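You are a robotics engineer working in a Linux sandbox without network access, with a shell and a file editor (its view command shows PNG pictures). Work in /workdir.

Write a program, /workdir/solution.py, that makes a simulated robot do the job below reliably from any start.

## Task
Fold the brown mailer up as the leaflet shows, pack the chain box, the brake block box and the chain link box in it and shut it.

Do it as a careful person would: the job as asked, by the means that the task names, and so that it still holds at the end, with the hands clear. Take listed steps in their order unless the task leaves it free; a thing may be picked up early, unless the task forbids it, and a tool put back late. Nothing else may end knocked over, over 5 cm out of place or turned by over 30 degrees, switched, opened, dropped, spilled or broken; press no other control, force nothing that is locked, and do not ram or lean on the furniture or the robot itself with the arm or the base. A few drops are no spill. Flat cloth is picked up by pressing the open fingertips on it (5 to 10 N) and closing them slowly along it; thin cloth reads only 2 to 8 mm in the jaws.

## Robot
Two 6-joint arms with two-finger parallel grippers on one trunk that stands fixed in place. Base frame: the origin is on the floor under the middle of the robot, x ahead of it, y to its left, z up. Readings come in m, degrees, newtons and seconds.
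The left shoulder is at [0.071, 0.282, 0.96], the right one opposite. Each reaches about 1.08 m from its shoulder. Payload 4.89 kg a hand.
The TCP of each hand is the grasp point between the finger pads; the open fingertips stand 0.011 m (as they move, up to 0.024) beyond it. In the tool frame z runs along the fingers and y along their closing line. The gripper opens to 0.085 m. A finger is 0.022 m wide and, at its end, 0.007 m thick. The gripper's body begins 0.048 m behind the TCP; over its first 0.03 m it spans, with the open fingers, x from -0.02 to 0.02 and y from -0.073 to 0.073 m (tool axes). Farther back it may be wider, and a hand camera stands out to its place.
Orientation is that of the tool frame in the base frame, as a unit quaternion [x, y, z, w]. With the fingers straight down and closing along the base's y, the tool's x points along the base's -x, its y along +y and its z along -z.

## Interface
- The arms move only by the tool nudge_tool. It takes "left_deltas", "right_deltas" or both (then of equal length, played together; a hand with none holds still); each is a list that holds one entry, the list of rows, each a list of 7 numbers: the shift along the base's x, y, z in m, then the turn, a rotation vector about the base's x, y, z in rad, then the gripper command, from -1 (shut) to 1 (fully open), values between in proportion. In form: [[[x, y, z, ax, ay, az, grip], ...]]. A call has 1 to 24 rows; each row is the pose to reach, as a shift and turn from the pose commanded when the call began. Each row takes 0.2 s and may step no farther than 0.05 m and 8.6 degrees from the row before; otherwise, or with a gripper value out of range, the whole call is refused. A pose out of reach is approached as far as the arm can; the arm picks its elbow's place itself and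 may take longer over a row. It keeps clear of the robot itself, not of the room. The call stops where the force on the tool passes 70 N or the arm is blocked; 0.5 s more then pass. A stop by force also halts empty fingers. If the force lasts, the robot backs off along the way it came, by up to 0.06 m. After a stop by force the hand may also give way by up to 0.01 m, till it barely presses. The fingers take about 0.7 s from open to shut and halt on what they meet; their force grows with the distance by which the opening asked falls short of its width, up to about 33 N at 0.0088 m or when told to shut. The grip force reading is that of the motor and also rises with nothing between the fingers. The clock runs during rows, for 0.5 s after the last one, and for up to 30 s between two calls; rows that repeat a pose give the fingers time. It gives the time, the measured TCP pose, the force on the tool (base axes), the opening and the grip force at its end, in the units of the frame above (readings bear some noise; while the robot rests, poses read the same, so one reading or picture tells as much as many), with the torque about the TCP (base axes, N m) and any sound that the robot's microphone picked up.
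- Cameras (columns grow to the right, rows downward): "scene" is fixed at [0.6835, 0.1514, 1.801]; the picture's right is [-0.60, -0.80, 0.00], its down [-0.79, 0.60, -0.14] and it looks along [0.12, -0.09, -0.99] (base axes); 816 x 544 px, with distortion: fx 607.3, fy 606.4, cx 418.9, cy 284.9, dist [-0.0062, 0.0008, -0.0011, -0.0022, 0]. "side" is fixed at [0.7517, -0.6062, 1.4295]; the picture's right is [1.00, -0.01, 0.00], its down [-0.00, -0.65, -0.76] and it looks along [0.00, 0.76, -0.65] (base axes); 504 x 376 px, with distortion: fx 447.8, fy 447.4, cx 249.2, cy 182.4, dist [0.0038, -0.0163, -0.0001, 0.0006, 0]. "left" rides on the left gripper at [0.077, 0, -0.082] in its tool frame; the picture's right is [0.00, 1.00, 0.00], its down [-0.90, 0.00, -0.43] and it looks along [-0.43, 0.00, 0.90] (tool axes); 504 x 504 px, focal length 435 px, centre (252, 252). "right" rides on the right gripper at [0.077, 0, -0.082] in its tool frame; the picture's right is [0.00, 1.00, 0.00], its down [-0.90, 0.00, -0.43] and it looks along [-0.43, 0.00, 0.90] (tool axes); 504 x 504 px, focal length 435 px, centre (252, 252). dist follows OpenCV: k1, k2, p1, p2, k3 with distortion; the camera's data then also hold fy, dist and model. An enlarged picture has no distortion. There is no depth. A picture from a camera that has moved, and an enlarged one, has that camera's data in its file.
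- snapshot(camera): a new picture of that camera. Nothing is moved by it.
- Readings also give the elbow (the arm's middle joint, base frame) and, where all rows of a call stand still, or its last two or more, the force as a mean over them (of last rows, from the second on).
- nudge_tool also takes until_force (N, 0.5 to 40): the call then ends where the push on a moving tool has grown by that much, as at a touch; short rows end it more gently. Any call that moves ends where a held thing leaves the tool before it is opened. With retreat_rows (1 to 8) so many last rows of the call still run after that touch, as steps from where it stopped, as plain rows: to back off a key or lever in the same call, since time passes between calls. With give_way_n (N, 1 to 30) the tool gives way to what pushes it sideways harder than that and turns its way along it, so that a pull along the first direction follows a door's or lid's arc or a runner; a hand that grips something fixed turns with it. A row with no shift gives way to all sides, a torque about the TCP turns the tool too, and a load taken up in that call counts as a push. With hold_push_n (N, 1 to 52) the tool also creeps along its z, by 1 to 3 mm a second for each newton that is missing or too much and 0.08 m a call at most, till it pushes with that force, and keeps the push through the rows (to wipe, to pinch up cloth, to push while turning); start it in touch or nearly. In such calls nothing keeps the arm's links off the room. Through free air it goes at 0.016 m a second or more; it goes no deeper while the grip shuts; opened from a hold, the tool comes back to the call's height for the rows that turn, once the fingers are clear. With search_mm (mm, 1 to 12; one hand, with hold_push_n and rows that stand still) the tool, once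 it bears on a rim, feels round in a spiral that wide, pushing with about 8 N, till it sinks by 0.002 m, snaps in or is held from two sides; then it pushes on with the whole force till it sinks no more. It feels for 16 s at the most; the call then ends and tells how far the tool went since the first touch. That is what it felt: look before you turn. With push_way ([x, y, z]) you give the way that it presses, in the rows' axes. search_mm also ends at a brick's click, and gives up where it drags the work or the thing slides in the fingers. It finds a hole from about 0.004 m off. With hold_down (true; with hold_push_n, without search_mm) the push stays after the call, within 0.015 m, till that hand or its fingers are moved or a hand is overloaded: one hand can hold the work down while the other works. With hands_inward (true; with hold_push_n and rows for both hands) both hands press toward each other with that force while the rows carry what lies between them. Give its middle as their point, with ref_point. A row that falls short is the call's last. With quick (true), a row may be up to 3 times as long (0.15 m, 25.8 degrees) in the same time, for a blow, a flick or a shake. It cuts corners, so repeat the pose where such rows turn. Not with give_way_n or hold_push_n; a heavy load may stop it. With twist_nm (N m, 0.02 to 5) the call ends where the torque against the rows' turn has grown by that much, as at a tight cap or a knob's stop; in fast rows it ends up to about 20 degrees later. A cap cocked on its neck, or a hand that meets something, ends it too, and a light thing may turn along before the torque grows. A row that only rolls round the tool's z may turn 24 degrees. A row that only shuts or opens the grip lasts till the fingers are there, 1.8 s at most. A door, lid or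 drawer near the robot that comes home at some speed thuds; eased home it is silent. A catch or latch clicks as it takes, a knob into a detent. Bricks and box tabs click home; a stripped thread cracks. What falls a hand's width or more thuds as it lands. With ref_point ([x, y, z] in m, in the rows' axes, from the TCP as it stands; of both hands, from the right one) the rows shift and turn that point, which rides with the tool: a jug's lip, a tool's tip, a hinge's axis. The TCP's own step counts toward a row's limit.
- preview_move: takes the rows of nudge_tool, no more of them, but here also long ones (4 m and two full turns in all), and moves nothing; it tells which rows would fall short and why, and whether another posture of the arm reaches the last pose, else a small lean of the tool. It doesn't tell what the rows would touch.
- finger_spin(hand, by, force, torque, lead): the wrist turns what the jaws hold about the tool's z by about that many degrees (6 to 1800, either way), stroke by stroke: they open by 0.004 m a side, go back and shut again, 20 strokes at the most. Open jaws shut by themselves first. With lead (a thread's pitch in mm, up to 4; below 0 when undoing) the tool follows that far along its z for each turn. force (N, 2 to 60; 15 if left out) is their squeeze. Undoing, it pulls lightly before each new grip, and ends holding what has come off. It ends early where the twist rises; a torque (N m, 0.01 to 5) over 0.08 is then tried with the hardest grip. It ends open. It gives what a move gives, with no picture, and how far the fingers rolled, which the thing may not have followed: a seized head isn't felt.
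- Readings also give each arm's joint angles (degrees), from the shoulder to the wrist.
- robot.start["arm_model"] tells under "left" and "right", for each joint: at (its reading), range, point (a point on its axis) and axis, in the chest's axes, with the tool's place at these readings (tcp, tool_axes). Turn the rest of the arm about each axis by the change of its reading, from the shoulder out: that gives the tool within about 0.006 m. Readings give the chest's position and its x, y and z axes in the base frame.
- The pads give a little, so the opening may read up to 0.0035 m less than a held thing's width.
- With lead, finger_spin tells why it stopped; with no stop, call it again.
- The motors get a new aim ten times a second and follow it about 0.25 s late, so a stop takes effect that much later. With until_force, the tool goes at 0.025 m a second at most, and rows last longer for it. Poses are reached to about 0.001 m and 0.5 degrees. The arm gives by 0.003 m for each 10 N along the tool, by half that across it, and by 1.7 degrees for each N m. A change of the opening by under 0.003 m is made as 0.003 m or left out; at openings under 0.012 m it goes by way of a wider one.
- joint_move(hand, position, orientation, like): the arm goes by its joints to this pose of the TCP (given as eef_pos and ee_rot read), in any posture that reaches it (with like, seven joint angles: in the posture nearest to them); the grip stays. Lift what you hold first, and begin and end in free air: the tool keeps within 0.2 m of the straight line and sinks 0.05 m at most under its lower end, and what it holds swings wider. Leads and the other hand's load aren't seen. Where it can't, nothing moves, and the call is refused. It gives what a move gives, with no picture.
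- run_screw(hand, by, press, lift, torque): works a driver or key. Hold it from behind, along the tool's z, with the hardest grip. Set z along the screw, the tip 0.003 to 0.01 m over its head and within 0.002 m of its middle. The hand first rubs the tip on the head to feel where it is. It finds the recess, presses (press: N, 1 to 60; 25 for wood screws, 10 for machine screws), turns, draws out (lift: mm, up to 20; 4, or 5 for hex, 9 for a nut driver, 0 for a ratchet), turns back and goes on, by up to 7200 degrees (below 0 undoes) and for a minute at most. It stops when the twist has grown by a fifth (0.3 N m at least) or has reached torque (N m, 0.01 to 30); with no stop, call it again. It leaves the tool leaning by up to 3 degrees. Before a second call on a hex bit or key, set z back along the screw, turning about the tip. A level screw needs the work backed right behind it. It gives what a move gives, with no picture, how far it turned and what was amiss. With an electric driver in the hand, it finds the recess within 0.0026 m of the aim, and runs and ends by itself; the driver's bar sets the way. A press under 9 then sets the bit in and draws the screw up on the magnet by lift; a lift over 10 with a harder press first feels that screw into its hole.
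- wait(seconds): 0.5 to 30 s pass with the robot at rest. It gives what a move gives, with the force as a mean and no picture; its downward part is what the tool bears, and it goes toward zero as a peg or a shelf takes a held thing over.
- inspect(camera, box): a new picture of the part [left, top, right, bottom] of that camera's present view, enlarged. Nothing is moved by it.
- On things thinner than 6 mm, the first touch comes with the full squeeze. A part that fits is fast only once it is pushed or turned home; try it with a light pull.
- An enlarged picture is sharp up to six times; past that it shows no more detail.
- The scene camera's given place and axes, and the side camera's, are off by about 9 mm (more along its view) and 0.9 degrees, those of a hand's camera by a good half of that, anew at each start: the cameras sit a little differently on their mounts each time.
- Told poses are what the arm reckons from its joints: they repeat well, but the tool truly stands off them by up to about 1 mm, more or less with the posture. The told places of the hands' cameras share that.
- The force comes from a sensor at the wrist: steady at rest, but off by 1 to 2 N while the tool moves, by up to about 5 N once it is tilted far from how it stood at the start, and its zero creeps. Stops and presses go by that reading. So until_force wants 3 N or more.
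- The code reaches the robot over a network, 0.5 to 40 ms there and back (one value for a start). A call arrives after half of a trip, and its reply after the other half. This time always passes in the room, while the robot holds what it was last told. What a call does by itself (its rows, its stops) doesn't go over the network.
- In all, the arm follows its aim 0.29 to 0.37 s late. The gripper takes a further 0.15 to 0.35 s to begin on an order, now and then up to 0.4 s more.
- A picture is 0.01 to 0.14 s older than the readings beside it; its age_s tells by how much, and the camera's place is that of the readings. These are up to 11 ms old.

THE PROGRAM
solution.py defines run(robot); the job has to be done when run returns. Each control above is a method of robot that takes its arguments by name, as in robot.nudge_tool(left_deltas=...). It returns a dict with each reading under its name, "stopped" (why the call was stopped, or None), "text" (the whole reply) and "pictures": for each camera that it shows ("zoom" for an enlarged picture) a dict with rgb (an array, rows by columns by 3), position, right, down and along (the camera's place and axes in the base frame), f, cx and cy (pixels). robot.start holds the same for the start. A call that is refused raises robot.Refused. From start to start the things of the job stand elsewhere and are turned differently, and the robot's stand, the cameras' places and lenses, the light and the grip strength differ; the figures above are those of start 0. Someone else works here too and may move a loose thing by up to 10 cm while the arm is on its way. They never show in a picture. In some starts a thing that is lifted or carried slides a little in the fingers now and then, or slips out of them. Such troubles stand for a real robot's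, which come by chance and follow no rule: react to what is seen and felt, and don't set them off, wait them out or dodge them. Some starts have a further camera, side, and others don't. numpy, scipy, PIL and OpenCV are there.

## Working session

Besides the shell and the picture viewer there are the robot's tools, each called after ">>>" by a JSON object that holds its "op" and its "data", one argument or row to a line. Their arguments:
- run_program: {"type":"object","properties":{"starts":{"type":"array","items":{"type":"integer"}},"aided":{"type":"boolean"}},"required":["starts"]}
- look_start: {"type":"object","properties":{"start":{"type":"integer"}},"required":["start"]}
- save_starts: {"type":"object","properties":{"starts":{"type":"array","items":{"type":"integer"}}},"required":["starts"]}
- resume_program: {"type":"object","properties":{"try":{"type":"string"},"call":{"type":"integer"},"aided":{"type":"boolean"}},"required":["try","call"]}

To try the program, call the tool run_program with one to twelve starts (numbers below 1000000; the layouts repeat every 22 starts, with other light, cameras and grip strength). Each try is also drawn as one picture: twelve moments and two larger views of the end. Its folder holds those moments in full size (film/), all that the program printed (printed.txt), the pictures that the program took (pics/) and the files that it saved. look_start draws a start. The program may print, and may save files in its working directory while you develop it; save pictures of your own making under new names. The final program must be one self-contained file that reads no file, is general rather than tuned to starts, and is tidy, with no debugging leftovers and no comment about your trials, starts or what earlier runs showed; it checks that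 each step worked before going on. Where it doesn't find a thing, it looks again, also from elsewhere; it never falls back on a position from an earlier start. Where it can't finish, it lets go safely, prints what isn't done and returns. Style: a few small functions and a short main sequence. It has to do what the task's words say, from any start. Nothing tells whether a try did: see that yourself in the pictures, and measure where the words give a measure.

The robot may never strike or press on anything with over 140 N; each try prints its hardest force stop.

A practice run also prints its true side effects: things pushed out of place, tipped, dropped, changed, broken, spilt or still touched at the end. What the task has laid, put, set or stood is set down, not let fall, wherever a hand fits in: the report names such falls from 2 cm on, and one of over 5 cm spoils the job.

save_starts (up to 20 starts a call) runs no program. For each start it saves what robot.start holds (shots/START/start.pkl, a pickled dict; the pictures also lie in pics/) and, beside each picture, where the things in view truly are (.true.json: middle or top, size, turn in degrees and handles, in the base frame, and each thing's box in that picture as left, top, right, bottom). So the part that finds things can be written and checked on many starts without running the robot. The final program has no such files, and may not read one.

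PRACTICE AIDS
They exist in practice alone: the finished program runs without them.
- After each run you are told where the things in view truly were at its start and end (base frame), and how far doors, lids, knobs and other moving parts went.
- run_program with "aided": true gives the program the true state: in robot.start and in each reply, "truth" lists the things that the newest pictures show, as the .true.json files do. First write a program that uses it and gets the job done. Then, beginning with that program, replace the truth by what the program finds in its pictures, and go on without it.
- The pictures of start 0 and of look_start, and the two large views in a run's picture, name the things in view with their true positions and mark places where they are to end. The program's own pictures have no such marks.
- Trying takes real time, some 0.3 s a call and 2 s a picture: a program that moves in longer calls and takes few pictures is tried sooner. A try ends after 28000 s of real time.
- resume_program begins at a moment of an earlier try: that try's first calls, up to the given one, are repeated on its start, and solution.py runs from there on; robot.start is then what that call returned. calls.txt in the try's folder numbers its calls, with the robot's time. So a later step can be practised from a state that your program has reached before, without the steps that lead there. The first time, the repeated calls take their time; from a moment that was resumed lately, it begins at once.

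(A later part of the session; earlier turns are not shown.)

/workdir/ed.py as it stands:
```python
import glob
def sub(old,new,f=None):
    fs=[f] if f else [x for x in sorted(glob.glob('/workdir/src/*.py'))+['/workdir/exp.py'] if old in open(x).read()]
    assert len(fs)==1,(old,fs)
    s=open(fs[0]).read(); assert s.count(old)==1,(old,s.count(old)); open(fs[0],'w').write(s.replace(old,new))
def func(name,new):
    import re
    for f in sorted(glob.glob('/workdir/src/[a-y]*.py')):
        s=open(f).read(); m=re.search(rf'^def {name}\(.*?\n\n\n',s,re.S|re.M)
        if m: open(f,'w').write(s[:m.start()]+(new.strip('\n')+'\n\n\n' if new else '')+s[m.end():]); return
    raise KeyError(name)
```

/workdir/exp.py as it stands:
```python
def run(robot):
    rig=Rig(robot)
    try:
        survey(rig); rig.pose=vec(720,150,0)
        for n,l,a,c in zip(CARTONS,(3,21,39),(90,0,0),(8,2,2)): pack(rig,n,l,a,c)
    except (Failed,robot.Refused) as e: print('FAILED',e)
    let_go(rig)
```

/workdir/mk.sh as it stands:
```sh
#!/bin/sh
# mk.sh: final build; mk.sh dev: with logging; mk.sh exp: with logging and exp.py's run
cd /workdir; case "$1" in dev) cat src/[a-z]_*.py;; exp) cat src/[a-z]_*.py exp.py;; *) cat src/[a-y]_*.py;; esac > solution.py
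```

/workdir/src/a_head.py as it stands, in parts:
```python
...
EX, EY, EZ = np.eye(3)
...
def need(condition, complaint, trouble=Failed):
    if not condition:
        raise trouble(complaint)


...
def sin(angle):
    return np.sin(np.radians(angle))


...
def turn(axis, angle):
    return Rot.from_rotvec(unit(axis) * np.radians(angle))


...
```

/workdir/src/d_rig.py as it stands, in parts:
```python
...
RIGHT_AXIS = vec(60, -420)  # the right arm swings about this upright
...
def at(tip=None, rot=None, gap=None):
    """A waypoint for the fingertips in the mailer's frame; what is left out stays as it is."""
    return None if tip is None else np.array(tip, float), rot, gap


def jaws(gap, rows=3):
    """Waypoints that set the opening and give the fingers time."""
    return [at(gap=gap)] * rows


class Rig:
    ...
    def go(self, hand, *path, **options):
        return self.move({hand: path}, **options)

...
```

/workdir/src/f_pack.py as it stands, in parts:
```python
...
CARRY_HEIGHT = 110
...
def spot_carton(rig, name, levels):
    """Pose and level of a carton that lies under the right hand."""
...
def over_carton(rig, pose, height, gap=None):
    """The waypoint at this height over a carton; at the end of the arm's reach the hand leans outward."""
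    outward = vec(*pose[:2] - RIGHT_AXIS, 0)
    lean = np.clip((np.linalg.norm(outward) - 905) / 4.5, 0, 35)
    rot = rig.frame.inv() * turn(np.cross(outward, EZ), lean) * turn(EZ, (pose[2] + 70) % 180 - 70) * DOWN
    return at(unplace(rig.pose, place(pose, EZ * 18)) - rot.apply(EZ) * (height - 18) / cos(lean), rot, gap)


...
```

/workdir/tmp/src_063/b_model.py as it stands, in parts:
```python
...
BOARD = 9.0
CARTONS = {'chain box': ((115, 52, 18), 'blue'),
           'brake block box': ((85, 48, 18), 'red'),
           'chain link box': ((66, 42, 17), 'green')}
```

>>> {"op": "run_program", "data": {
  "starts": [1,5,8,19],
  "aided": true
}}

```text
start 1: the program ran to its end; ended at 150 s after 69 calls; force stops 0; side effects: none; picture: runs/064_start1/film.png
truly, at the start (base frame, m): brown mailer middle [0.771, 0.308, 0.741], turned -102.0 degrees; chain box middle [0.929, -0.073, 0.758], turned -86.0 degrees; brown mailer inside top [0.775, 0.307, 0.743], turned -102.0 degrees; brake block box middle [0.841, -0.081, 0.758], turned -91.0 degrees; chain link box middle [0.756, -0.076, 0.757], turned -84.0 degrees; brown mailer front wall middle [0.68, 0.327, 0.741], turned to -0.0 degrees (shut 90.0, open 0.0); brown mailer right front ear middle [0.658, 0.214, 0.741], turned to -0.0 degrees (shut 90.0, open 0.0); brown mailer left front ear middle [0.705, 0.44, 0.741], turned to -0.0 degrees (shut 90.0, open 0.0); brown mailer right outer wall middle [0.744, 0.181, 0.741], turned to -0.0 degrees (shut 90.0, open 0.0); order board middle [0.841, -0.076, 0.744], turned -88.0 degrees; brown mailer left outer wall middle [0.798, 0.435, 0.741], turned to -0.0 degrees (shut 90.0, open 0.0); brown mailer right inner wall middle [0.728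, 0.103, 0.741], turned to 0.0 degrees (shut 90.0, open 0.0); brown mailer right wall top middle [0.736, 0.142, 0.741], turned to 0.0 degrees (shut 90.0, open 0.0)
truly, at the end (base frame, m): brown mailer middle [0.771, 0.308, 0.742], turned -102.0 degrees; chain box middle [0.72, 0.144, 0.752], turned -90.0 degrees; brown mailer inside top [0.775, 0.307, 0.743], turned -102.0 degrees; brake block box middle [0.715, 0.14, 0.77], turned 179.0 degrees; chain link box middle [0.725, 0.14, 0.787], turned 180.0 degrees; brown mailer left front ear middle [0.705, 0.44, 0.742], turned to 0.0 degrees (shut 90.0, open 0.0); brown mailer front wall middle [0.68, 0.327, 0.742], turned to 0.0 degrees (shut 90.0, open 0.0)
truly, parts that move: brown mailer front wall turns from 90 (shut) to 0 (open) degrees: -0 at the start, -0 to -0 on the way, 0 at the end; brown mailer right front ear turns from 90 (shut) to 0 (open) degrees: -0 at the start, -0 to -0 on the way, 0 at the end; brown mailer left front ear turns from 90 (shut) to 0 (open) degrees: -0 at the start, -0 to -0 on the way, 0 at the end; brown mailer right outer wall turns from 90 (shut) to 0 (open) degrees: -0 at the start, -0 to -0 on the way, -0 at the end; brown mailer left outer wall turns from 90 (shut) to 0 (open) degrees: -0 at the start, -0 to -0 on the way, -0 at the end; brown mailer right inner wall turns from 90 (shut) to 0 (open) degrees: 0 at the start, 0 to 0 on the way, 0 at the end; brown mailer right wall top turns from 90 (shut) to 0 (open) degrees: 0 at the start, 0 to 0 on the way, 0 at the end; brown mailer left wall top turns from 90 (shut) to 0 (open) degrees: 0 at the start, 0 to 0 on the way, 0 at the end

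start 5: the program ran to its end; ended at 175 s after 81 calls; force stops 0; side effects: none; picture: runs/064_start5/film.png
truly, at the start (base frame, m): brown mailer middle [0.755, 0.317, 0.741], turned -84.0 degrees; chain box middle [0.774, 0.001, 0.758], turned -2.0 degrees; brown mailer inside top [0.758, 0.318, 0.743], turned -84.0 degrees; brake block box middle [0.773, -0.088, 0.758], turned -7.0 degrees; chain link box middle [0.758, -0.172, 0.757], turned 0.0 degrees; order board middle [0.768, -0.087, 0.744], turned -4.0 degrees; brown mailer front wall middle [0.662, 0.307, 0.741], turned to 0.0 degrees (shut 90.0, open 0.0); brown mailer left front ear middle [0.651, 0.422, 0.741], turned to -0.0 degrees (shut 90.0, open 0.0); brown mailer right front ear middle [0.676, 0.193, 0.741], turned to -0.0 degrees (shut 90.0, open 0.0); brown mailer left outer wall middle [0.741, 0.446, 0.741], turned to -0.0 degrees (shut 90.0, open 0.0); brown mailer left wall top middle [0.737, 0.486, 0.741], turned to 0.0 degrees (shut 90.0, open 0.0); brown mailer right outer wall middle [0.768, 0.188, 0.741], turned to -0.0 degrees (shut 90.0, open 0.0); brown mailer left inner wall middle [0.732, 0.525, 0.741], turned to 0.0 degrees (shut 90.0, open 0.0); brown mailer right inner wall middle [0.777, 0.109, 0.741], turned to 0.0 degrees (shut 90.0, open 0.0); brown mailer back wall middle [0.847, 0.327, 0.741], turned to -0.0 degrees (shut 90.0, open 0.0); brown mailer right wall top middle [0.772, 0.148, 0.741], turned to 0.0 degrees (shut 90.0, open 0.0)
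truly, at the end (base frame, m): brown mailer middle [0.755, 0.317, 0.742], turned -84.0 degrees; chain box middle [0.719, 0.144, 0.752], turned 90.0 degrees; brown mailer inside top [0.759, 0.318, 0.743], turned -84.0 degrees; brake block box middle [0.718, 0.14, 0.77], turned 1.0 degrees; chain link box middle [0.723, 0.14, 0.787], turned 0.0 degrees; brown mailer left front ear middle [0.651, 0.422, 0.742], turned to -0.0 degrees (shut 90.0, open 0.0); brown mailer left inner wall middle [0.733, 0.525, 0.742], turned to -0.0 degrees (shut 90.0, open 0.0); brown mailer left wall top middle [0.737, 0.486, 0.742], turned to -0.0 degrees (shut 90.0, open 0.0); brown mailer left outer wall middle [0.741, 0.447, 0.742], turned to 0.0 degrees (shut 90.0, open 0.0); brown mailer front wall middle [0.662, 0.308, 0.742], turned to 0.0 degrees (shut 90.0, open 0.0)
truly, parts that move: brown mailer front wall turns from 90 (shut) to 0 (open) degrees: 0 at the start, 0 to 0 on the way, 0 at the end; brown mailer left front ear turns from 90 (shut) to 0 (open) degrees: -0 at the start, -0 to -0 on the way, -0 at the end; brown mailer right front ear turns from 90 (shut) to 0 (open) degrees: -0 at the start, -0 to -0 on the way, -0 at the end; brown mailer left outer wall turns from 90 (shut) to 0 (open) degrees: -0 at the start, -0 to -0 on the way, 0 at the end; brown mailer left wall top turns from 90 (shut) to 0 (open) degrees: 0 at the start, 0 to 0 on the way, -0 at the end; brown mailer right outer wall turns from 90 (shut) to 0 (open) degrees: -0 at the start, -0 to -0 on the way, -0 at the end; brown mailer left inner wall turns from 90 (shut) to 0 (open) degrees: 0 at the start, 0 to 0 on the way, -0 at the end; brown mailer right inner wall turns from 90 (shut) to 0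 (open) degrees: 0 at the start, 0 to 0 on the way, 0 at the end
Looking again: the carton is not in the fingers.

start 8: the program ran to its end; ended at 297 s after 142 calls; force stops 0; side effects: none; picture: runs/064_start8/film.png
truly, at the start (base frame, m): brown mailer middle [0.77, 0.237, 0.741], turned -28.0 degrees; chain box middle [0.816, -0.18, 0.758], turned 114.0 degrees; brown mailer inside top [0.772, 0.24, 0.743], turned -28.0 degrees; brake block box middle [0.895, -0.143, 0.758], turned 109.0 degrees; chain link box middle [0.978, -0.119, 0.757], turned 116.0 degrees; brown mailer left back ear middle [0.712, 0.372, 0.741], turned to 0.0 degrees (shut 90.0, open 0.0); brown mailer left outer wall middle [0.656, 0.298, 0.741], turned to -0.0 degrees (shut 90.0, open 0.0); brown mailer left wall top middle [0.621, 0.317, 0.741], turned to -0.0 degrees (shut 90.0, open 0.0); brown mailer back wall middle [0.814, 0.319, 0.741], turned to -0.0 degrees (shut 90.0, open 0.0); brown mailer left inner wall middle [0.586, 0.336, 0.741], turned to -0.0 degrees (shut 90.0, open 0.0); brown mailer left front ear middle [0.626, 0.21, 0.741], turned to -0.0 degrees (shut 90.0, open 0.0); brown mailer left lid wing middle [0.761, 0.45, 0.741], turned to 0.0 degrees (shut 90.0, open 0.0); brown mailer front wall middle [0.727, 0.155, 0.741], turned to 0.0 degrees (shut 90.0, open 0.0); brown mailer lid middle [0.858, 0.399, 0.741], turned to -0.0 degrees (shut 90.0, open 0.0); brown mailer right back ear middle [0.915, 0.263, 0.741], turned to 0.0 degrees (shut 90.0, open 0.0); brown mailer right outer wall middle [0.885, 0.175, 0.741], turned to -0.0 degrees (shut 90.0, open 0.0)
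truly, at the end (base frame, m): brown mailer middle [0.771, 0.237, 0.741], turned -28.0 degrees; chain box middle [0.72, 0.141, 0.752], turned -91.0 degrees; brown mailer inside top [0.772, 0.24, 0.743], turned -28.0 degrees; brake block box middle [0.721, 0.14, 0.77], turned 180.0 degrees; chain link box middle [1.014, -0.103, 0.757], turned 114.0 degrees; brown mailer left inner wall middle [0.586, 0.336, 0.742], turned to -0.0 degrees (shut 90.0, open 0.0); brown mailer left wall top middle [0.621, 0.317, 0.742], turned to -0.0 degrees (shut 90.0, open 0.0); brown mailer left back ear middle [0.712, 0.372, 0.742], turned to 0.0 degrees (shut 90.0, open 0.0); brown mailer left outer wall middle [0.656, 0.298, 0.742], turned to 0.0 degrees (shut 90.0, open 0.0)
truly, parts that move: brown mailer left back ear turns from 90 (shut) to 0 (open) degrees: 0 at the start, 0 to 0 on the way, 0 at the end; brown mailer left outer wall turns from 90 (shut) to 0 (open) degrees: -0 at the start, -0 to -0 on the way, 0 at the end; brown mailer left wall top turns from 90 (shut) to 0 (open) degrees: -0 at the start, -0 to -0 on the way, -0 at the end; brown mailer back wall turns from 90 (shut) to 0 (open) degrees: -0 at the start, -0 to -0 on the way, -0 at the end; brown mailer left inner wall turns from 90 (shut) to 0 (open) degrees: -0 at the start, -0 to -0 on the way, -0 at the end; brown mailer left front ear turns from 90 (shut) to 0 (open) degrees: -0 at the start, -0 to -0 on the way, 0 at the end; brown mailer left lid wing turns from 90 (shut) to 0 (open) degrees: 0 at the start, 0 to 0 on the way, 0 at the end; brown mailer front wall turns from 90 (shut) to 0 (open) degrees: 0 at the start, 0 to 0 on the way, -0 at the end
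Looking again: the carton is not in the fingers.
Looking again: the carton is not in the fingers.
Looking again: the carton is not in the fingers.
Looking again: the carton is not in the fingers.
Looking again: the carton is not in the fingers.
Looking again: the carton is not in the fingers.
Looking again: the carton is not in the fingers.
Looking again: the carton is not in the fingers.
FAILED the chain link box is not packed

start 19: the program ran to its end; ended at 262 s after 125 calls; force stops 0; side effects: none; picture: runs/064_start19/film.png
truly, at the start (base frame, m): brown mailer middle [0.722, 0.28, 0.741], turned -75.0 degrees; chain box middle [0.785, -0.078, 0.758], turned 100.0 degrees; brown mailer inside top [0.726, 0.281, 0.743], turned -75.0 degrees; brake block box middle [0.871, -0.062, 0.758], turned 95.0 degrees; chain link box middle [0.957, -0.059, 0.757], turned 102.0 degrees; brown mailer left outer wall middle [0.688, 0.405, 0.741], turned to -0.0 degrees (shut 90.0, open 0.0); brown mailer left wall top middle [0.678, 0.444, 0.741], turned to 0.0 degrees (shut 90.0, open 0.0); brown mailer left front ear middle [0.604, 0.367, 0.741], turned to -0.0 degrees (shut 90.0, open 0.0); brown mailer left back ear middle [0.781, 0.414, 0.741], turned to 0.0 degrees (shut 90.0, open 0.0); brown mailer left inner wall middle [0.668, 0.482, 0.741], turned to 0.0 degrees (shut 90.0, open 0.0); brown mailer front wall middle [0.632, 0.256, 0.741], turned to 0.0 degrees (shut 90.0, open 0.0); brown mailer back wall middle [0.812, 0.304, 0.741], turned to -0.0 degrees (shut 90.0, open 0.0); brown mailer left lid wing middle [0.872, 0.432, 0.741], turned to 0.0 degrees (shut 90.0, open 0.0); brown mailer lid middle [0.9, 0.327, 0.741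], turned to -0.0 degrees (shut 90.0, open 0.0); brown mailer right outer wall middle [0.755, 0.154, 0.741], turned to -0.0 degrees (shut 90.0, open 0.0); brown mailer right front ear middle [0.663, 0.145, 0.741], turned to -0.0 degrees (shut 90.0, open 0.0)
truly, at the end (base frame, m): brown mailer middle [0.722, 0.28, 0.742], turned -75.0 degrees; chain box middle [0.719, 0.137, 0.752], turned 90.0 degrees; brown mailer inside top [0.726, 0.281, 0.743], turned -75.0 degrees; brake block box middle [0.718, 0.14, 0.77], turned 0.0 degrees; chain link box middle [0.957, -0.059, 0.757], turned 102.0 degrees; brown mailer left inner wall middle [0.668, 0.482, 0.742], turned to -0.0 degrees (shut 90.0, open 0.0); brown mailer left front ear middle [0.604, 0.367, 0.742], turned to -0.0 degrees (shut 90.0, open 0.0); brown mailer left wall top middle [0.678, 0.444, 0.742], turned to -0.0 degrees (shut 90.0, open 0.0); brown mailer left outer wall middle [0.688, 0.405, 0.742], turned to -0.0 degrees (shut 90.0, open 0.0)
truly, parts that move: brown mailer left outer wall turns from 90 (shut) to 0 (open) degrees: -0 at the start, -0 to -0 on the way, -0 at the end; brown mailer left wall top turns from 90 (shut) to 0 (open) degrees: 0 at the start, 0 to 0 on the way, -0 at the end; brown mailer left front ear turns from 90 (shut) to 0 (open) degrees: -0 at the start, -0 to -0 on the way, -0 at the end; brown mailer left back ear turns from 90 (shut) to 0 (open) degrees: 0 at the start, 0 to 0 on the way, 0 at the end; brown mailer left inner wall turns from 90 (shut) to 0 (open) degrees: 0 at the start, 0 to 0 on the way, -0 at the end; brown mailer front wall turns from 90 (shut) to 0 (open) degrees: 0 at the start, 0 to 0 on the way, 0 at the end; brown mailer back wall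 turns from 90 (shut) to 0 (open) degrees: -0 at the start, -0 to -0 on the way, -0 at the end; brown mailer left lid wing turns from 90 (shut) to 0 (open) degrees: 0 at the start, 0 to 0 on the way, 0 at the end
Looking again: the fingers do not get round the chain link box.
Looking again: the fingers do not get round the chain link box.
Looking again: the fingers do not get round the chain link box.
Looking again: the fingers do not get round the chain link box.
Looking again: the fingers do not get round the chain link box.
Looking again: the fingers do not get round the chain link box.
Looking again: the fingers do not get round the chain link box.
Looking again: the fingers do not get round the chain link box.
FAILED the chain link box is not packed
```

```bash
cd /workdir; cat > G <<'E'
#!/bin/sh
# G run first last: one log, compact
awk -v a=${2:-0} -v b=${3:-9999} '{if($1+0>0)n=$1+0} n>=a&&n<=b' /workdir/runs/$1/log.txt | grep -v ' insp [a-z]*$\| snap [a-z]*$\|^[0-9]* look:[0-9] [LR]([-0-9,]*)$' | sed 's/stopped in row \([0-9]*\) ([a-z]* hand): the force on the tool changed.*/touch\1/; s/; the commanded pose.*//' | cut -c1-200
E
chmod +x G; ./G 064_start1 19 70; ./G 064_start5 19 34; echo; ./G 064_start8 48 72; echo;  ./G 064_start19 48 62
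```

```text
19 park:2 R(-270,-580,300) M=51,158,-12
  cb@9 1.37 [-4.5  3.5  2. ]
21 pick_carton:4 R(195,-222,109) o72.0
  cb@0 1.23 [ 0.7 -1.5  1. ]
  cb@9 1.30 [-0.8 -3.   1. ]
  cb@27 0.81 [  2.2 -16.5   1. ]
23 pick_carton:4 R(206,-227,43) o72.5
  cb@0 1.21 [ 0.8 -1.6  1. ]
  cb@9 1.25 [-0.7 -4.6  1. ]
  cb@27 0.71 [ -5.2 -28.6   1. ]
25 pick_carton:6 R(206,-228,39) o72.0
26 pick_carton:7 R(209,-227,13) o72.5 >> touch10
27 pick_carton:9 R(209,-227,21) o52.0 cb=(208,-223,18)
28 pick_carton:11 R(199,-232,111) F(0,0,-4) o52.0 cb=(198,-227,107)
29 pack:7 R(-4,-10,111) F(0,0,-3) o52.0 cb=(-5,-6,107)t6
30 set_down:3 R(0,-10,16) F(0,0,-3) o51.5 cb=(0,-6,15)t2 >> touch24
31 set_down:6 R(0,-10,17) o57.5 cb=(0,-6,12)
32 set_down:7 R(-5,-10,111) o57.5
  cb@3 1.36 [-0.7 -1.7  0. ]
34 leave_mailer:3 R(-24,-170,111) o57.5
35 park:2 R(-271,-580,300)
  bbb@9 1.23 [-0.5  5.5 -1. ]
37 pick_carton:4 R(120,-226,109) o68.5
  bbb@0 1.30 [-0.1  0.4  1. ]
  bbb@9 1.34 [-0.1 -2.6  1. ]
  bbb@27 0.86 [  1.4 -14.6   1. ]
39 pick_carton:4 R(120,-234,43) o68.5
  bbb@0 1.22 [0.2 4.2 1. ]
  bbb@9 1.21 [-1.3 -4.8  1. ]
  bbb@27 0.79 [ 16.7 -12.3   1. ]
41 pick_carton:6 R(121,-227,40) o68.5
42 pick_carton:7 R(121,-227,8) o68.8 >> touch12
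43 pick_carton:9 R(121,-226,11) o48.0
44 pick_carton:11 R(121,-226,111) o48.0 bbb=(121,-231,117)
45 pack:7 R(-5,-10,111) o48.0 bbb=(-9,-10,117)
46 set_down:3 R(-1,-10,23) o48.0 bbb=(-5,-10,30) >> touch21
47 set_down:6 R(-1,-10,23) o54.5
48 set_down:7 R(-4,-10,110) o54.5
  bbb@21 1.24 [-5.3  0.9  1. ]
50 leave_mailer:3 R(-24,-171,110) o54.5
51 park:2 R(-270,-580,299)
  clb@9 1.24 [-2.  4.  0.]
53 pick_carton:4 R(34,-222,109) o62.5
  clb@0 1.25 [-0.3  0.9  1.5]
  clb@9 1.26 [-0.3 -3.6  1.5]
  clb@27 0.76 [  2.7 -12.6  -1. ]
55 pick_carton:4 R(36,-230,43) o62.5
  clb@0 1.15 [0.2 1.7 1.5]
  clb@9 1.18 [ 0.2 -4.3  1.5]
  clb@27 0.74 [ -1.3 -22.3  -1. ]
57 pick_carton:6 R(36,-230,39) o62.5
58 pick_carton:7 R(36,-231,9) o62.5 >> touch11
59 pick_carton:9 R(36,-231,11) o41.5 clb=(36,-226,18)
60 pick_carton:11 R(36,-230,111) o41.5 clb=(36,-225,117)t1
61 pack:7 R(-3,-10,110) o41.5 clb=(1,-10,116)
62 set_down:3 R(0,-10,41) F(-1,0,3) o41.5 clb=(5,-10,47)
63 set_down:6 R(0,-10,41) o48.0
64 set_down:7 R(-4,-10,110) o48.0
  clb@39 1.14 [-5.6 -0.2  0. ]
66 leave_mailer:3 R(-24,-170,110) o48.0
67 let_go:10 R(-24,-170,290) o62.8
68 park:2 R(-270,-579,300)
69 park:2 L(-270,380,300)
19 park:2 R(-270,-580,299) M=35,167,6
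  cb@9 1.33 [ 0.5  4.5 -2. ]
21 pick_carton:4 R(55,-144,109) o72.4
  cb@0 1.40 [ 1.6 -0.1 -0.5]
  cb@9 1.43 [-1.4 -0.1 -0.5]
  cb@27 0.93 [-14.9  -0.1   2. ]
23 pick_carton:4 R(53,-149,44) o72.4
  cb@0 1.33 [ 2.9 -0.  -0.5]
  cb@9 1.37 [-3.1 -0.  -0.5]
  cb@27 0.79 [-6.1 -6.  -3. ]
25 pick_carton:6 R(50,-149,40) o72.4
26 pick_carton:7 R(51,-149,8) o72.4 >> touch11
27 pick_carton:9 R(51,-149,16) o51.7 cb=(54,-149,19)
28 pick_carton:11 R(51,-149,110) F(0,0,-3) o51.7 cb=(54,-149,114)t1
29 pack:7 R(-4,-10,110) F(1,-1,-3) o51.7 cb=(-4,-6,113)
30 set_down:3 R(0,-10,9) o51.7 cb=(0,-6,12)
31 set_down:3 R(0,-10,9) o51.7 cb=(-1,-6,12) >> touch1
32 set_down:6 R(0,-9,9) o58.3
33 set_down:7 R(-4,-10,110) o58.3
  cb@3 1.41 [ 0.9 -1.7  0. ]

48 set_down:6 R(0,-10,24) o54.3 bbb=(1,-10,30)
49 set_down:7 R(-4,-10,110) o54.3
  bbb@21 1.24 [-1.3  2.2  0. ]
51 leave_mailer:3 R(-24,-170,110) o54.3
52 park:2 R(-270,-579,300)
  clb@9 1.19 [-2.  5.  0.]
54 pick_carton:4 R(234,-271,109) o62.8
  clb@0 1.31 [ 6.3 -1.9 -1. ]
  clb@9 1.36 [ 1.8  1.1 -1. ]
  clb@27 0.97 [-5.7  8.6 -1. ]
56 pick_carton:4 R(254,-270,43) o62.8
  clb@0 1.23 [ 7.7 -5.  -1. ]
  clb@9 1.33 [ 3.2  1.  -1. ]
  clb@27 0.79 [-10.3  13.    1.5]
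58 pick_carton:6 R(255,-270,39) o62.8
59 pick_carton:7 R(261,-268,18) o62.8 >> touch9
60 pick_carton:9 R(262,-268,21) F(0,0,4) o38.0 clb=(264,-267,18)
61 pick_carton:11 R(238,-275,110) o37.6 clb=(264,-267,17)
62 leave_mailer:3 R(219,-275,109) o37.6
63 park:2 R(-271,-579,300)
  clb@9 1.20 [-2.  3.  1.]
65 pick_carton:4 R(239,-271,109) o62.8
  clb@0 1.31 [ 6.2 -1.   0. ]
  clb@9 1.37 [1.7 2.  0. ]
  clb@27 0.99 [-5.8  8.   0. ]
67 pick_carton:4 R(258,-267,43) o62.8
  clb@0 1.23 [ 8.  -4.2  0. ]
  clb@9 1.31 [2.  1.8 0. ]
  clb@27 0.80 [-7.  16.8  0. ]
69 pick_carton:6 R(260,-267,39) o62.8
70 pick_carton:7 R(266,-265,19) o62.8 >> touch9
71 pick_carton:9 R(265,-265,21) o37.6 clb=(268,-265,17)
72 pick_carton:11 R(241,-273,109) o37.6

48 set_down:7 R(-4,-9,111) o54.3
  bbb@21 1.29 [-5.2  0.1  0. ]
50 leave_mailer:3 R(-24,-170,110) o54.3
51 park:2 R(-270,-579,300)
  clb@9 1.15 [-2.  2. -2.]
53 pick_carton:4 R(215,-215,110) o62.0
  clb@0 1.34 [1.6 1.3 0.5]
  clb@9 1.34 [ 0.1 -3.2  0.5]
  clb@27 0.84 [ -4.4 -15.2   0.5]
55 pick_carton:4 R(231,-215,43) o61.6
  clb@0 1.29 [1.7 1.9 0.5]
  clb@9 1.19 [ 0.2 -4.1  0.5]
  clb@27 0.76 [  4.7 -23.6   3. ]
57 pick_carton:6 R(234,-209,39) o62.0
58 pick_carton:7 R(239,-207,18) o62.0 >> touch9
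59 leave_mailer:3 R(220,-207,109) o62.0
60 park:2 R(-271,-580,300)
  clb@9 1.15 [-2.  2. -2.]
62 pick_carton:4 R(214,-215,109) o61.6
```

```bash
cd /workdir; ./G 064_start5 40 76 | grep -v '@0\|@27'; python3 - <<'E'
import os; os.chdir('/workdir')
from ed import *
func('pick_carton','''
def draw_carton_near(rig, name, pose):
    """Hook a carton that lies broadside at the end of the arm's reach, and pull it nearer."""
    across = turn(EZ, pose[2]).apply(EY)
    across *= np.sign(across[:2] @ (pose[:2] - RIGHT_AXIS))
    behind = across * (CARTONS[name][0][1] / 2 + 9)
    goal = pose - across * (np.linalg.norm(pose[:2] - RIGHT_AXIS) - 910)
    start, end = pose + behind + 12 * across, goal + behind
    rig.go('right', over_carton(rig, start, BOARD + 34, 0), *jaws(0))
    rig.go('right', over_carton(rig, start, BOARD + 6), until_force=4, speed=22)
    rig.go('right', over_carton(rig, end, max(BOARD + 6, rig.tip('right')[2])), speed=40)
    rig.go('right', over_carton(rig, end + 8 * across, BOARD + 34))
    return goal


def close_in(rig, name, pose):
    """Bring the open fingers just over a carton, looking on the way; gives its pose and level."""
    level = BOARD
    for height in (100, 34):
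        rig.go('right', over_carton(rig, pose, level + height, CARTONS[name][0][1] + 20), at())
        pose, level = spot_carton(rig, name, (BOARD, BOARD + 18))
    rig.go('right', over_carton(rig, pose, level + 30))
    return pose, level


def pick_carton(rig, name, pose, clearance):
    """Feel for what the carton lies on, grip it this far above that and lift it; gives where it lay."""
    def slant():
        return abs(rig.rot['right'].apply(EY)[2])

    pose, level = close_in(rig, name, pose)
    if slant() > sin(9.5):
        pose, level = close_in(rig, name, draw_carton_near(rig, name, pose))
    rig.go('right', over_carton(rig, pose, level - 12), until_force=4, speed=18)
    tip, raised = rig.tip('right'), slant() * rig.gap['right'] / 2
    need(tip[2] - raised < level + 6, f'the fingers do not get round the {name}', Lost)
    rig.go('right', at(tip + EZ * max(1.5, clearance - raised)), *jaws(CARTONS[name][0][1] - 4, 4))
    rig.loaded = True
    rig.go('right', over_carton(rig, pose, CARRY_HEIGHT), speed=100)
    return pose
''')
E
sh mk.sh dev
```

```text
40 pick_carton:4 R(51,-237,43) o68.0
  bbb@9 1.27 [-5.7  0.7 -0.5]
42 pick_carton:6 R(47,-238,39) o68.0
43 pick_carton:7 R(47,-237,8) o68.0 >> touch11
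44 pick_carton:9 R(47,-238,11) o48.0 bbb=(53,-238,19)
45 pick_carton:11 R(47,-237,111) o44.4 bbb=(53,-238,18) >> heard: thud | stopped in row 6 (right hand): the held thing left the tool
46 leave_mailer:3 R(27,-238,111) o44.4
47 park:2 R(-270,-580,300)
  bbb@9 1.20 [ 1.5  6.5 -1. ]
49 pick_carton:4 R(54,-231,109) o68.0
  bbb@9 1.35 [-2.3  0.5 -0.5]
51 pick_carton:4 R(51,-238,43) o68.0
  bbb@9 1.25 [-5.6  1.2 -0.5]
53 pick_carton:6 R(55,-238,39) o68.0
54 pick_carton:7 R(55,-238,8) o68.0 >> touch11
55 pick_carton:9 R(55,-238,10) o48.0
56 pick_carton:11 R(55,-238,110) o48.0 bbb=(53,-238,118)
57 pack:7 R(-4,-10,111) o48.0 bbb=(-6,-10,119)
58 set_down:3 R(0,-10,22) o48.0 bbb=(-2,-10,30)
59 set_down:6 R(0,-10,22) o54.3
60 set_down:7 R(-4,-10,110) o54.3
  bbb@21 1.23 [-4.  -0.3 -1. ]
62 leave_mailer:3 R(-24,-170,110) o54.3
63 park:2 R(-270,-580,300)
  clb@9 1.11 [2. 7. 0.]
65 pick_carton:4 R(40,-315,109) o62.5
  clb@9 1.31 [-2.6  1.   0. ]
67 pick_carton:4 R(40,-322,43) o62.0
  clb@9 1.32 [-3.8 -0.3  0. ]
69 pick_carton:6 R(34,-323,39) o62.0
70 pick_carton:7 R(34,-323,8) o62.5 >> touch11
71 pick_carton:9 R(34,-322,10) o41.1 clb=(38,-322,18)
72 pick_carton:11 R(34,-322,110) o41.1 clb=(37,-322,118)
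73 pack:7 R(-4,-11,110) o41.1 clb=(-1,-10,118)
74 set_down:3 R(0,-10,40) o41.6 clb=(3,-10,47)
75 set_down:6 R(0,-10,40) o47.5
76 set_down:7 R(-4,-10,110) o47.5
```

>>> {"op": "run_program", "data": {
  "starts": [8,13,16,20],
  "aided": true
}}

```text
start 8: the program ran to its end; ended at 98 s after 36 calls; force stops 0; side effects: none; picture: runs/065_start8/film.png
truly, at the start (base frame, m): brown mailer middle [0.77, 0.237, 0.741], turned -28.0 degrees; chain box middle [0.816, -0.18, 0.758], turned 114.0 degrees; brown mailer inside top [0.772, 0.24, 0.743], turned -28.0 degrees; brake block box middle [0.895, -0.143, 0.758], turned 109.0 degrees; chain link box middle [0.978, -0.119, 0.757], turned 116.0 degrees; brown mailer left back ear middle [0.712, 0.372, 0.741], turned to 0.0 degrees (shut 90.0, open 0.0); brown mailer left outer wall middle [0.656, 0.298, 0.741], turned to -0.0 degrees (shut 90.0, open 0.0); brown mailer left wall top middle [0.621, 0.317, 0.741], turned to -0.0 degrees (shut 90.0, open 0.0); brown mailer back wall middle [0.814, 0.319, 0.741], turned to -0.0 degrees (shut 90.0, open 0.0); brown mailer left inner wall middle [0.586, 0.336, 0.741], turned to -0.0 degrees (shut 90.0, open 0.0); brown mailer left front ear middle [0.626, 0.21, 0.741], turned to -0.0 degrees (shut 90.0, open 0.0); brown mailer left lid wing middle [0.761, 0.45, 0.741], turned to 0.0 degrees (shut 90.0, open 0.0); brown mailer front wall middle [0.727, 0.155, 0.741], turned to 0.0 degrees (shut 90.0, open 0.0); brown mailer lid middle [0.858, 0.399, 0.741], turned to -0.0 degrees (shut 90.0, open 0.0); brown mailer right back ear middle [0.915, 0.263, 0.741], turned to 0.0 degrees (shut 90.0, open 0.0); brown mailer right outer wall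 middle [0.885, 0.175, 0.741], turned to -0.0 degrees (shut 90.0, open 0.0)
truly, at the end (base frame, m): brown mailer middle [0.705, 0.217, 0.742], turned -42.0 degrees; chain box middle [0.816, -0.18, 0.758], turned 114.0 degrees; brown mailer inside top [0.708, 0.22, 0.743], turned -42.0 degrees; brake block box middle [0.895, -0.143, 0.758], turned 109.0 degrees; chain link box middle [0.978, -0.119, 0.757], turned 116.0 degrees; brown mailer left inner wall middle [0.551, 0.357, 0.741], turned to -0.0 degrees (shut 90.0, open 0.0); brown mailer left wall top middle [0.58, 0.331, 0.741], turned to -0.0 degrees (shut 90.0, open 0.0); brown mailer left outer wall middle [0.609, 0.304, 0.742], turned to -0.0 degrees (shut 90.0, open 0.0); brown mailer left back ear middle [0.682, 0.362, 0.742], turned to 0.0 degrees (shut 90.0, open 0.0)
truly, parts that move: brown mailer left back ear turns from 90 (shut) to 0 (open) degrees: 0 at the start, 0 to 0 on the way, 0 at the end; brown mailer left outer wall turns from 90 (shut) to 0 (open) degrees: -0 at the start, -0 to -0 on the way, -0 at the end; brown mailer left wall top turns from 90 (shut) to 0 (open) degrees: -0 at the start, -0 to -0 on the way, -0 at the end; brown mailer back wall turns from 90 (shut) to 0 (open) degrees: -0 at the start, -0 to -0 on the way, -0 at the end; brown mailer left inner wall turns from 90 (shut) to 0 (open) degrees: -0 at the start, -0 to -0 on the way, -0 at the end; brown mailer left front ear turns from 90 (shut) to 0 (open) degrees: -0 at the start, -0 to -0 on the way, 0 at the end; brown mailer left lid wing turns from 90 (shut) to 0 (open) degrees: 0 at the start, 0 to 0 on the way, 0 at the end; brown mailer front wall turns from 90 (shut) to 0 (open) degrees: 0 at the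 start, 0 to 0 on the way, 0 at the end
Stopped: the mailer cannot be made out. Not done: raising its front and back walls, folding its ears in, locking its side walls, packing the three boxes, shutting the lid.

start 13: the program ran to its end; ended at 371 s after 157 calls; force stops 0; side effects: none; picture: runs/065_start13/film.png
truly, at the start (base frame, m): brown mailer middle [0.76, 0.342, 0.741], turned -99.0 degrees; chain box middle [0.695, -0.043, 0.758], turned 75.0 degrees; brown mailer inside top [0.764, 0.342, 0.743], turned -99.0 degrees; brake block box middle [0.78, -0.064, 0.758], turned 70.0 degrees; chain link box middle [0.859, -0.097, 0.757], turned 77.0 degrees; brown mailer front wall middle [0.669, 0.357, 0.741], turned to 0.0 degrees (shut 90.0, open 0.0); brown mailer right front ear middle [0.651, 0.244, 0.741], turned to -0.0 degrees (shut 90.0, open 0.0); brown mailer left front ear middle [0.688, 0.471, 0.741], turned to -0.0 degrees (shut 90.0, open 0.0); order board middle [0.779, -0.069, 0.744], turned 73.0 degrees; brown mailer right outer wall middle [0.739, 0.214, 0.741], turned to -0.0 degrees (shut 90.0, open 0.0); brown mailer right wall top middle [0.733, 0.175, 0.741], turned to 0.0 degrees (shut 90.0, open 0.0); brown mailer left outer wall middle [0.781, 0.471, 0.741], turned to -0.0 degrees (shut 90.0, open 0.0); brown mailer right inner wall middle [0.726, 0.136, 0.741], turned to 0.0 degrees (shut 90.0, open 0.0); brown mailer left wall top middle [0.788, 0.51, 0.741], turned to 0.0 degrees (shut 90.0, open 0.0); brown mailer back wall middle [0.852, 0.327, 0.741], turned to -0.0 degrees (shut 90.0, open 0.0); brown mailer right back ear middle [0.832, 0.214, 0.741], turned to 0.0 degrees (shut 90.0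, open 0.0)
truly, at the end (base frame, m): brown mailer middle [0.673, 0.33, 0.741], turned -93.0 degrees; chain box middle [0.695, -0.043, 0.758], turned 75.0 degrees; brown mailer inside top [0.677, 0.33, 0.743], turned -93.0 degrees; brake block box middle [0.78, -0.064, 0.758], turned 70.0 degrees; chain link box middle [0.859, -0.097, 0.757], turned 77.0 degrees; brown mailer left front ear middle [0.641, 0.421, 0.78], turned to 91.2 degrees (shut 90.0, open 0.0); brown mailer left inner wall middle [0.681, 0.502, 0.778], turned to 89.1 degrees (shut 90.0, open 0.0); brown mailer front wall middle [0.612, 0.333, 0.777], turned to 82.1 degrees (shut 90.0, open 0.0); brown mailer left wall top middle [0.681, 0.499, 0.742], turned to 1.3 degrees (shut 90.0, open 0.0); brown mailer left outer wall middle [0.679, 0.46, 0.742], turned to 0.0 degrees (shut 90.0, open 0.0); brown mailer left back ear middle [0.732, 0.417, 0.785], turned to 90.4 degrees (shut 90.0, open 0.0); brown mailer left lid wing middle [0.802, 0.433, 0.849], turned to 4.9 degrees (shut 90.0, open 0.0); brown mailer right front ear middle [0.633, 0.242, 0.78], turned to 90.8 degrees (shut 90.0, open 0.0)
truly, parts that move: brown mailer front wall turns from 90 (shut) to 0 (open) degrees: 0 at the start, -4.4 to 138.4 on the way, 82.1 at the end; brown mailer right front ear turns from 90 (shut) to 0 (open) degrees: -0 at the start, -6.7 to 164.6 on the way, 90.8 at the end; brown mailer left front ear turns from 90 (shut) to 0 (open) degrees: -0 at the start, -6.7 to 164.9 on the way, 91.2 at the end; brown mailer right outer wall turns from 90 (shut) to 0 (open) degrees: -0 at the start, -0.1 to 34.4 on the way, 32.7 at the end; brown mailer right wall top turns from 90 (shut) to 0 (open) degrees: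 0 at the start, -1.5 to 9.3 on the way, -0.7 at the end; brown mailer left outer wall turns from 90 (shut) to 0 (open) degrees: -0 at the start, -0 to 6.3 on the way, 0 at the end; brown mailer right inner wall turns from 90 (shut) to 0 (open) degrees: 0 at the start, 0 to 149 on the way, 76.2 at the end; brown mailer left wall top turns from 90 (shut) to 0 (open) degrees: 0 at the start, 0 to 9.9 on the way, 1.3 at the end
Stopped: the right outer wall does not stay folded. Not done: locking its side walls, packing the three boxes, shutting the lid.

start 16: the program ran to its end; ended at 451 s after 195 calls; force stops 0; side effects: none; picture: runs/065_start16/film.png
truly, at the start (base frame, m): brown mailer middle [0.792, 0.215, 0.741], turned -79.0 degrees; chain box middle [0.753, -0.108, 0.758], turned 14.0 degrees; brown mailer inside top [0.795, 0.216, 0.743], turned -79.0 degrees; brake block box middle [0.776, -0.193, 0.758], turned 9.0 degrees; chain link box middle [0.784, -0.278, 0.757], turned 16.0 degrees; brown mailer left front ear middle [0.68, 0.311, 0.741], turned to -0.0 degrees (shut 90.0, open 0.0); brown mailer front wall middle [0.7, 0.198, 0.741], turned to 0.0 degrees (shut 90.0, open 0.0); brown mailer left outer wall middle [0.768, 0.343, 0.741], turned to -0.0 degrees (shut 90.0, open 0.0); brown mailer left wall top middle [0.76, 0.382, 0.741], turned to 0.0 degrees (shut 90.0, open 0.0); brown mailer left inner wall middle [0.753, 0.421, 0.741], turned to 0.0 degrees (shut 90.0, open 0.0); order board middle [0.771, -0.194, 0.744], turned 12.0 degrees; brown mailer right front ear middle [0.723, 0.085, 0.741], turned to -0.0 degrees (shut 90.0, open 0.0); brown mailer left back ear middle [0.86, 0.345, 0.741],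 turned to 0.0 degrees (shut 90.0, open 0.0); brown mailer back wall middle [0.883, 0.232, 0.741], turned to -0.0 degrees (shut 90.0, open 0.0); brown mailer right outer wall middle [0.815, 0.087, 0.741], turned to -0.0 degrees (shut 90.0, open 0.0); brown mailer right wall top middle [0.823, 0.048, 0.741], turned to 0.0 degrees (shut 90.0, open 0.0)
truly, at the end (base frame, m): brown mailer middle [0.72, 0.161, 0.741], turned -89.0 degrees; chain box middle [0.753, -0.108, 0.758], turned 14.0 degrees; brown mailer inside top [0.724, 0.161, 0.743], turned -89.0 degrees; brake block box middle [0.776, -0.193, 0.758], turned 9.0 degrees; chain link box middle [0.784, -0.278, 0.757], turned 16.0 degrees
truly, parts that move: brown mailer left front ear turns from 90 (shut) to 0 (open) degrees: -0 at the start, -6.6 to 162.9 on the way, 89.5 at the end; brown mailer front wall turns from 90 (shut) to 0 (open) degrees: 0 at the start, -4.2 to 138.3 on the way, 89.3 at the end; brown mailer left outer wall turns from 90 (shut) to 0 (open) degrees: -0 at the start, -0 to 90.4 on the way, 89.6 at the end; brown mailer left wall top turns from 90 (shut) to 0 (open) degrees: 0 at the start, -0.2 to 94.4 on the way, 93.3 at the end; brown mailer left inner wall turns from 90 (shut) to 0 (open) degrees: 0 at the start, 0 to 150.9 on the way, 86.1 at the end; brown mailer right front ear turns from 90 (shut) to 0 (open) degrees: -0 at the start, -6.6 to 163.9 on the way, 89.5 at the end; brown mailer left back ear turns from 90 (shut) to 0 (open) degrees: 0 at the start, 0 to 164.6 on the way, 89.5 at the end; brown mailer back wall turns from 90 (shut) to 0 (open) degrees: -0 at the start, -1.1 to 129.9 on the way, 89.3 at the end
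Stopped: the arm stopped: out of reach. Not done: packing the three boxes, shutting the lid.

start 20: the program ran to its end; ended at 230 s after 86 calls; force stops 0; side effects: none; picture: runs/065_start20/film.png
truly, at the start (base frame, m): brown mailer middle [0.756, 0.227, 0.741], turned -110.0 degrees; chain box middle [0.932, -0.122, 0.758], turned -98.0 degrees; brown mailer inside top [0.76, 0.226, 0.743], turned -110.0 degrees; brake block box middle [0.844, -0.113, 0.758], turned -103.0 degrees; chain link box middle [0.762, -0.09, 0.757], turned -96.0 degrees; brown mailer left front ear middle [0.71, 0.367, 0.741], turned to -0.0 degrees (shut 90.0, open 0.0); brown mailer left wall top middle [0.815, 0.386, 0.741], turned to 0.0 degrees (shut 90.0, open 0.0); brown mailer left outer wall middle [0.801, 0.349, 0.741], turned to -0.0 degrees (shut 90.0, open 0.0); brown mailer left inner wall middle [0.829, 0.423, 0.741], turned to 0.0 degrees (shut 90.0, open 0.0); brown mailer front wall middle [0.669, 0.259, 0.741], turned to -0.0 degrees (shut 90.0, open 0.0); brown mailer left back ear middle [0.882, 0.303, 0.741], turned to 0.0 degrees (shut 90.0, open 0.0); brown mailer right front ear middle [0.63, 0.151, 0.741], turned to -0.0 degrees (shut 90.0, open 0.0); brown mailer back wall middle [0.843, 0.195, 0.741], turned to -0.0 degrees (shut 90.0, open 0.0); brown mailer right inner wall middle [0.683, 0.031, 0.741], turned to 0.0 degrees (shut 90.0, open 0.0); order board middle [0.845, -0.108, 0.744], turned -100.0 degrees; brown mailer right outer wall middle [0.711, 0.105, 0.741], turned to -0.0 degrees (shut 90.0, open 0.0)
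truly, at the end (base frame, m): brown mailer middle [0.735, 0.271, 0.742], turned -106.0 degrees; chain box middle [0.932, -0.122, 0.758], turned -98.0 degrees; brown mailer inside top [0.739, 0.27, 0.743], turned -106.0 degrees; brake block box middle [0.844, -0.113, 0.758], turned -103.0 degrees; chain link box middle [0.762, -0.09, 0.757], turned -96.0 degrees; brown mailer left front ear middle [0.678, 0.407, 0.742], turned to 0.0 degrees (shut 90.0, open 0.0); brown mailer front wall middle [0.646, 0.296, 0.742], turned to 0.1 degrees (shut 90.0, open 0.0)
truly, parts that move: brown mailer left front ear turns from 90 (shut) to 0 (open) degrees: -0 at the start, -0 to -0 on the way, 0 at the end; brown mailer left wall top turns from 90 (shut) to 0 (open) degrees: 0 at the start, 0 to 0 on the way, -0 at the end; brown mailer left outer wall turns from 90 (shut) to 0 (open) degrees: -0 at the start, -0 to -0 on the way, 0 at the end; brown mailer left inner wall turns from 90 (shut) to 0 (open) degrees: 0 at the start, 0 to 0 on the way, 0 at the end; brown mailer front wall turns from 90 (shut) to 0 (open) degrees: -0 at the start, -0 to 0.1 on the way, 0.1 at the end; brown mailer left back ear turns from 90 (shut) to 0 (open) degrees: 0 at the start, 0 to 0 on the way, 0 at the end; brown mailer right front ear turns from 90 (shut) to 0 (open) degrees: -0 at the start, -0 to -0 on the way, 0 at the end; brown mailer back wall turns from 90 (shut) to 0 (open) degrees: -0 at the start, -0 to -0 on the way, 0 at the end
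Stopped: the blank does not slide to the edge of the table. Not done: raising its front and back walls, folding its ears in, locking its side walls, packing the three boxes, shutting the lid.
```

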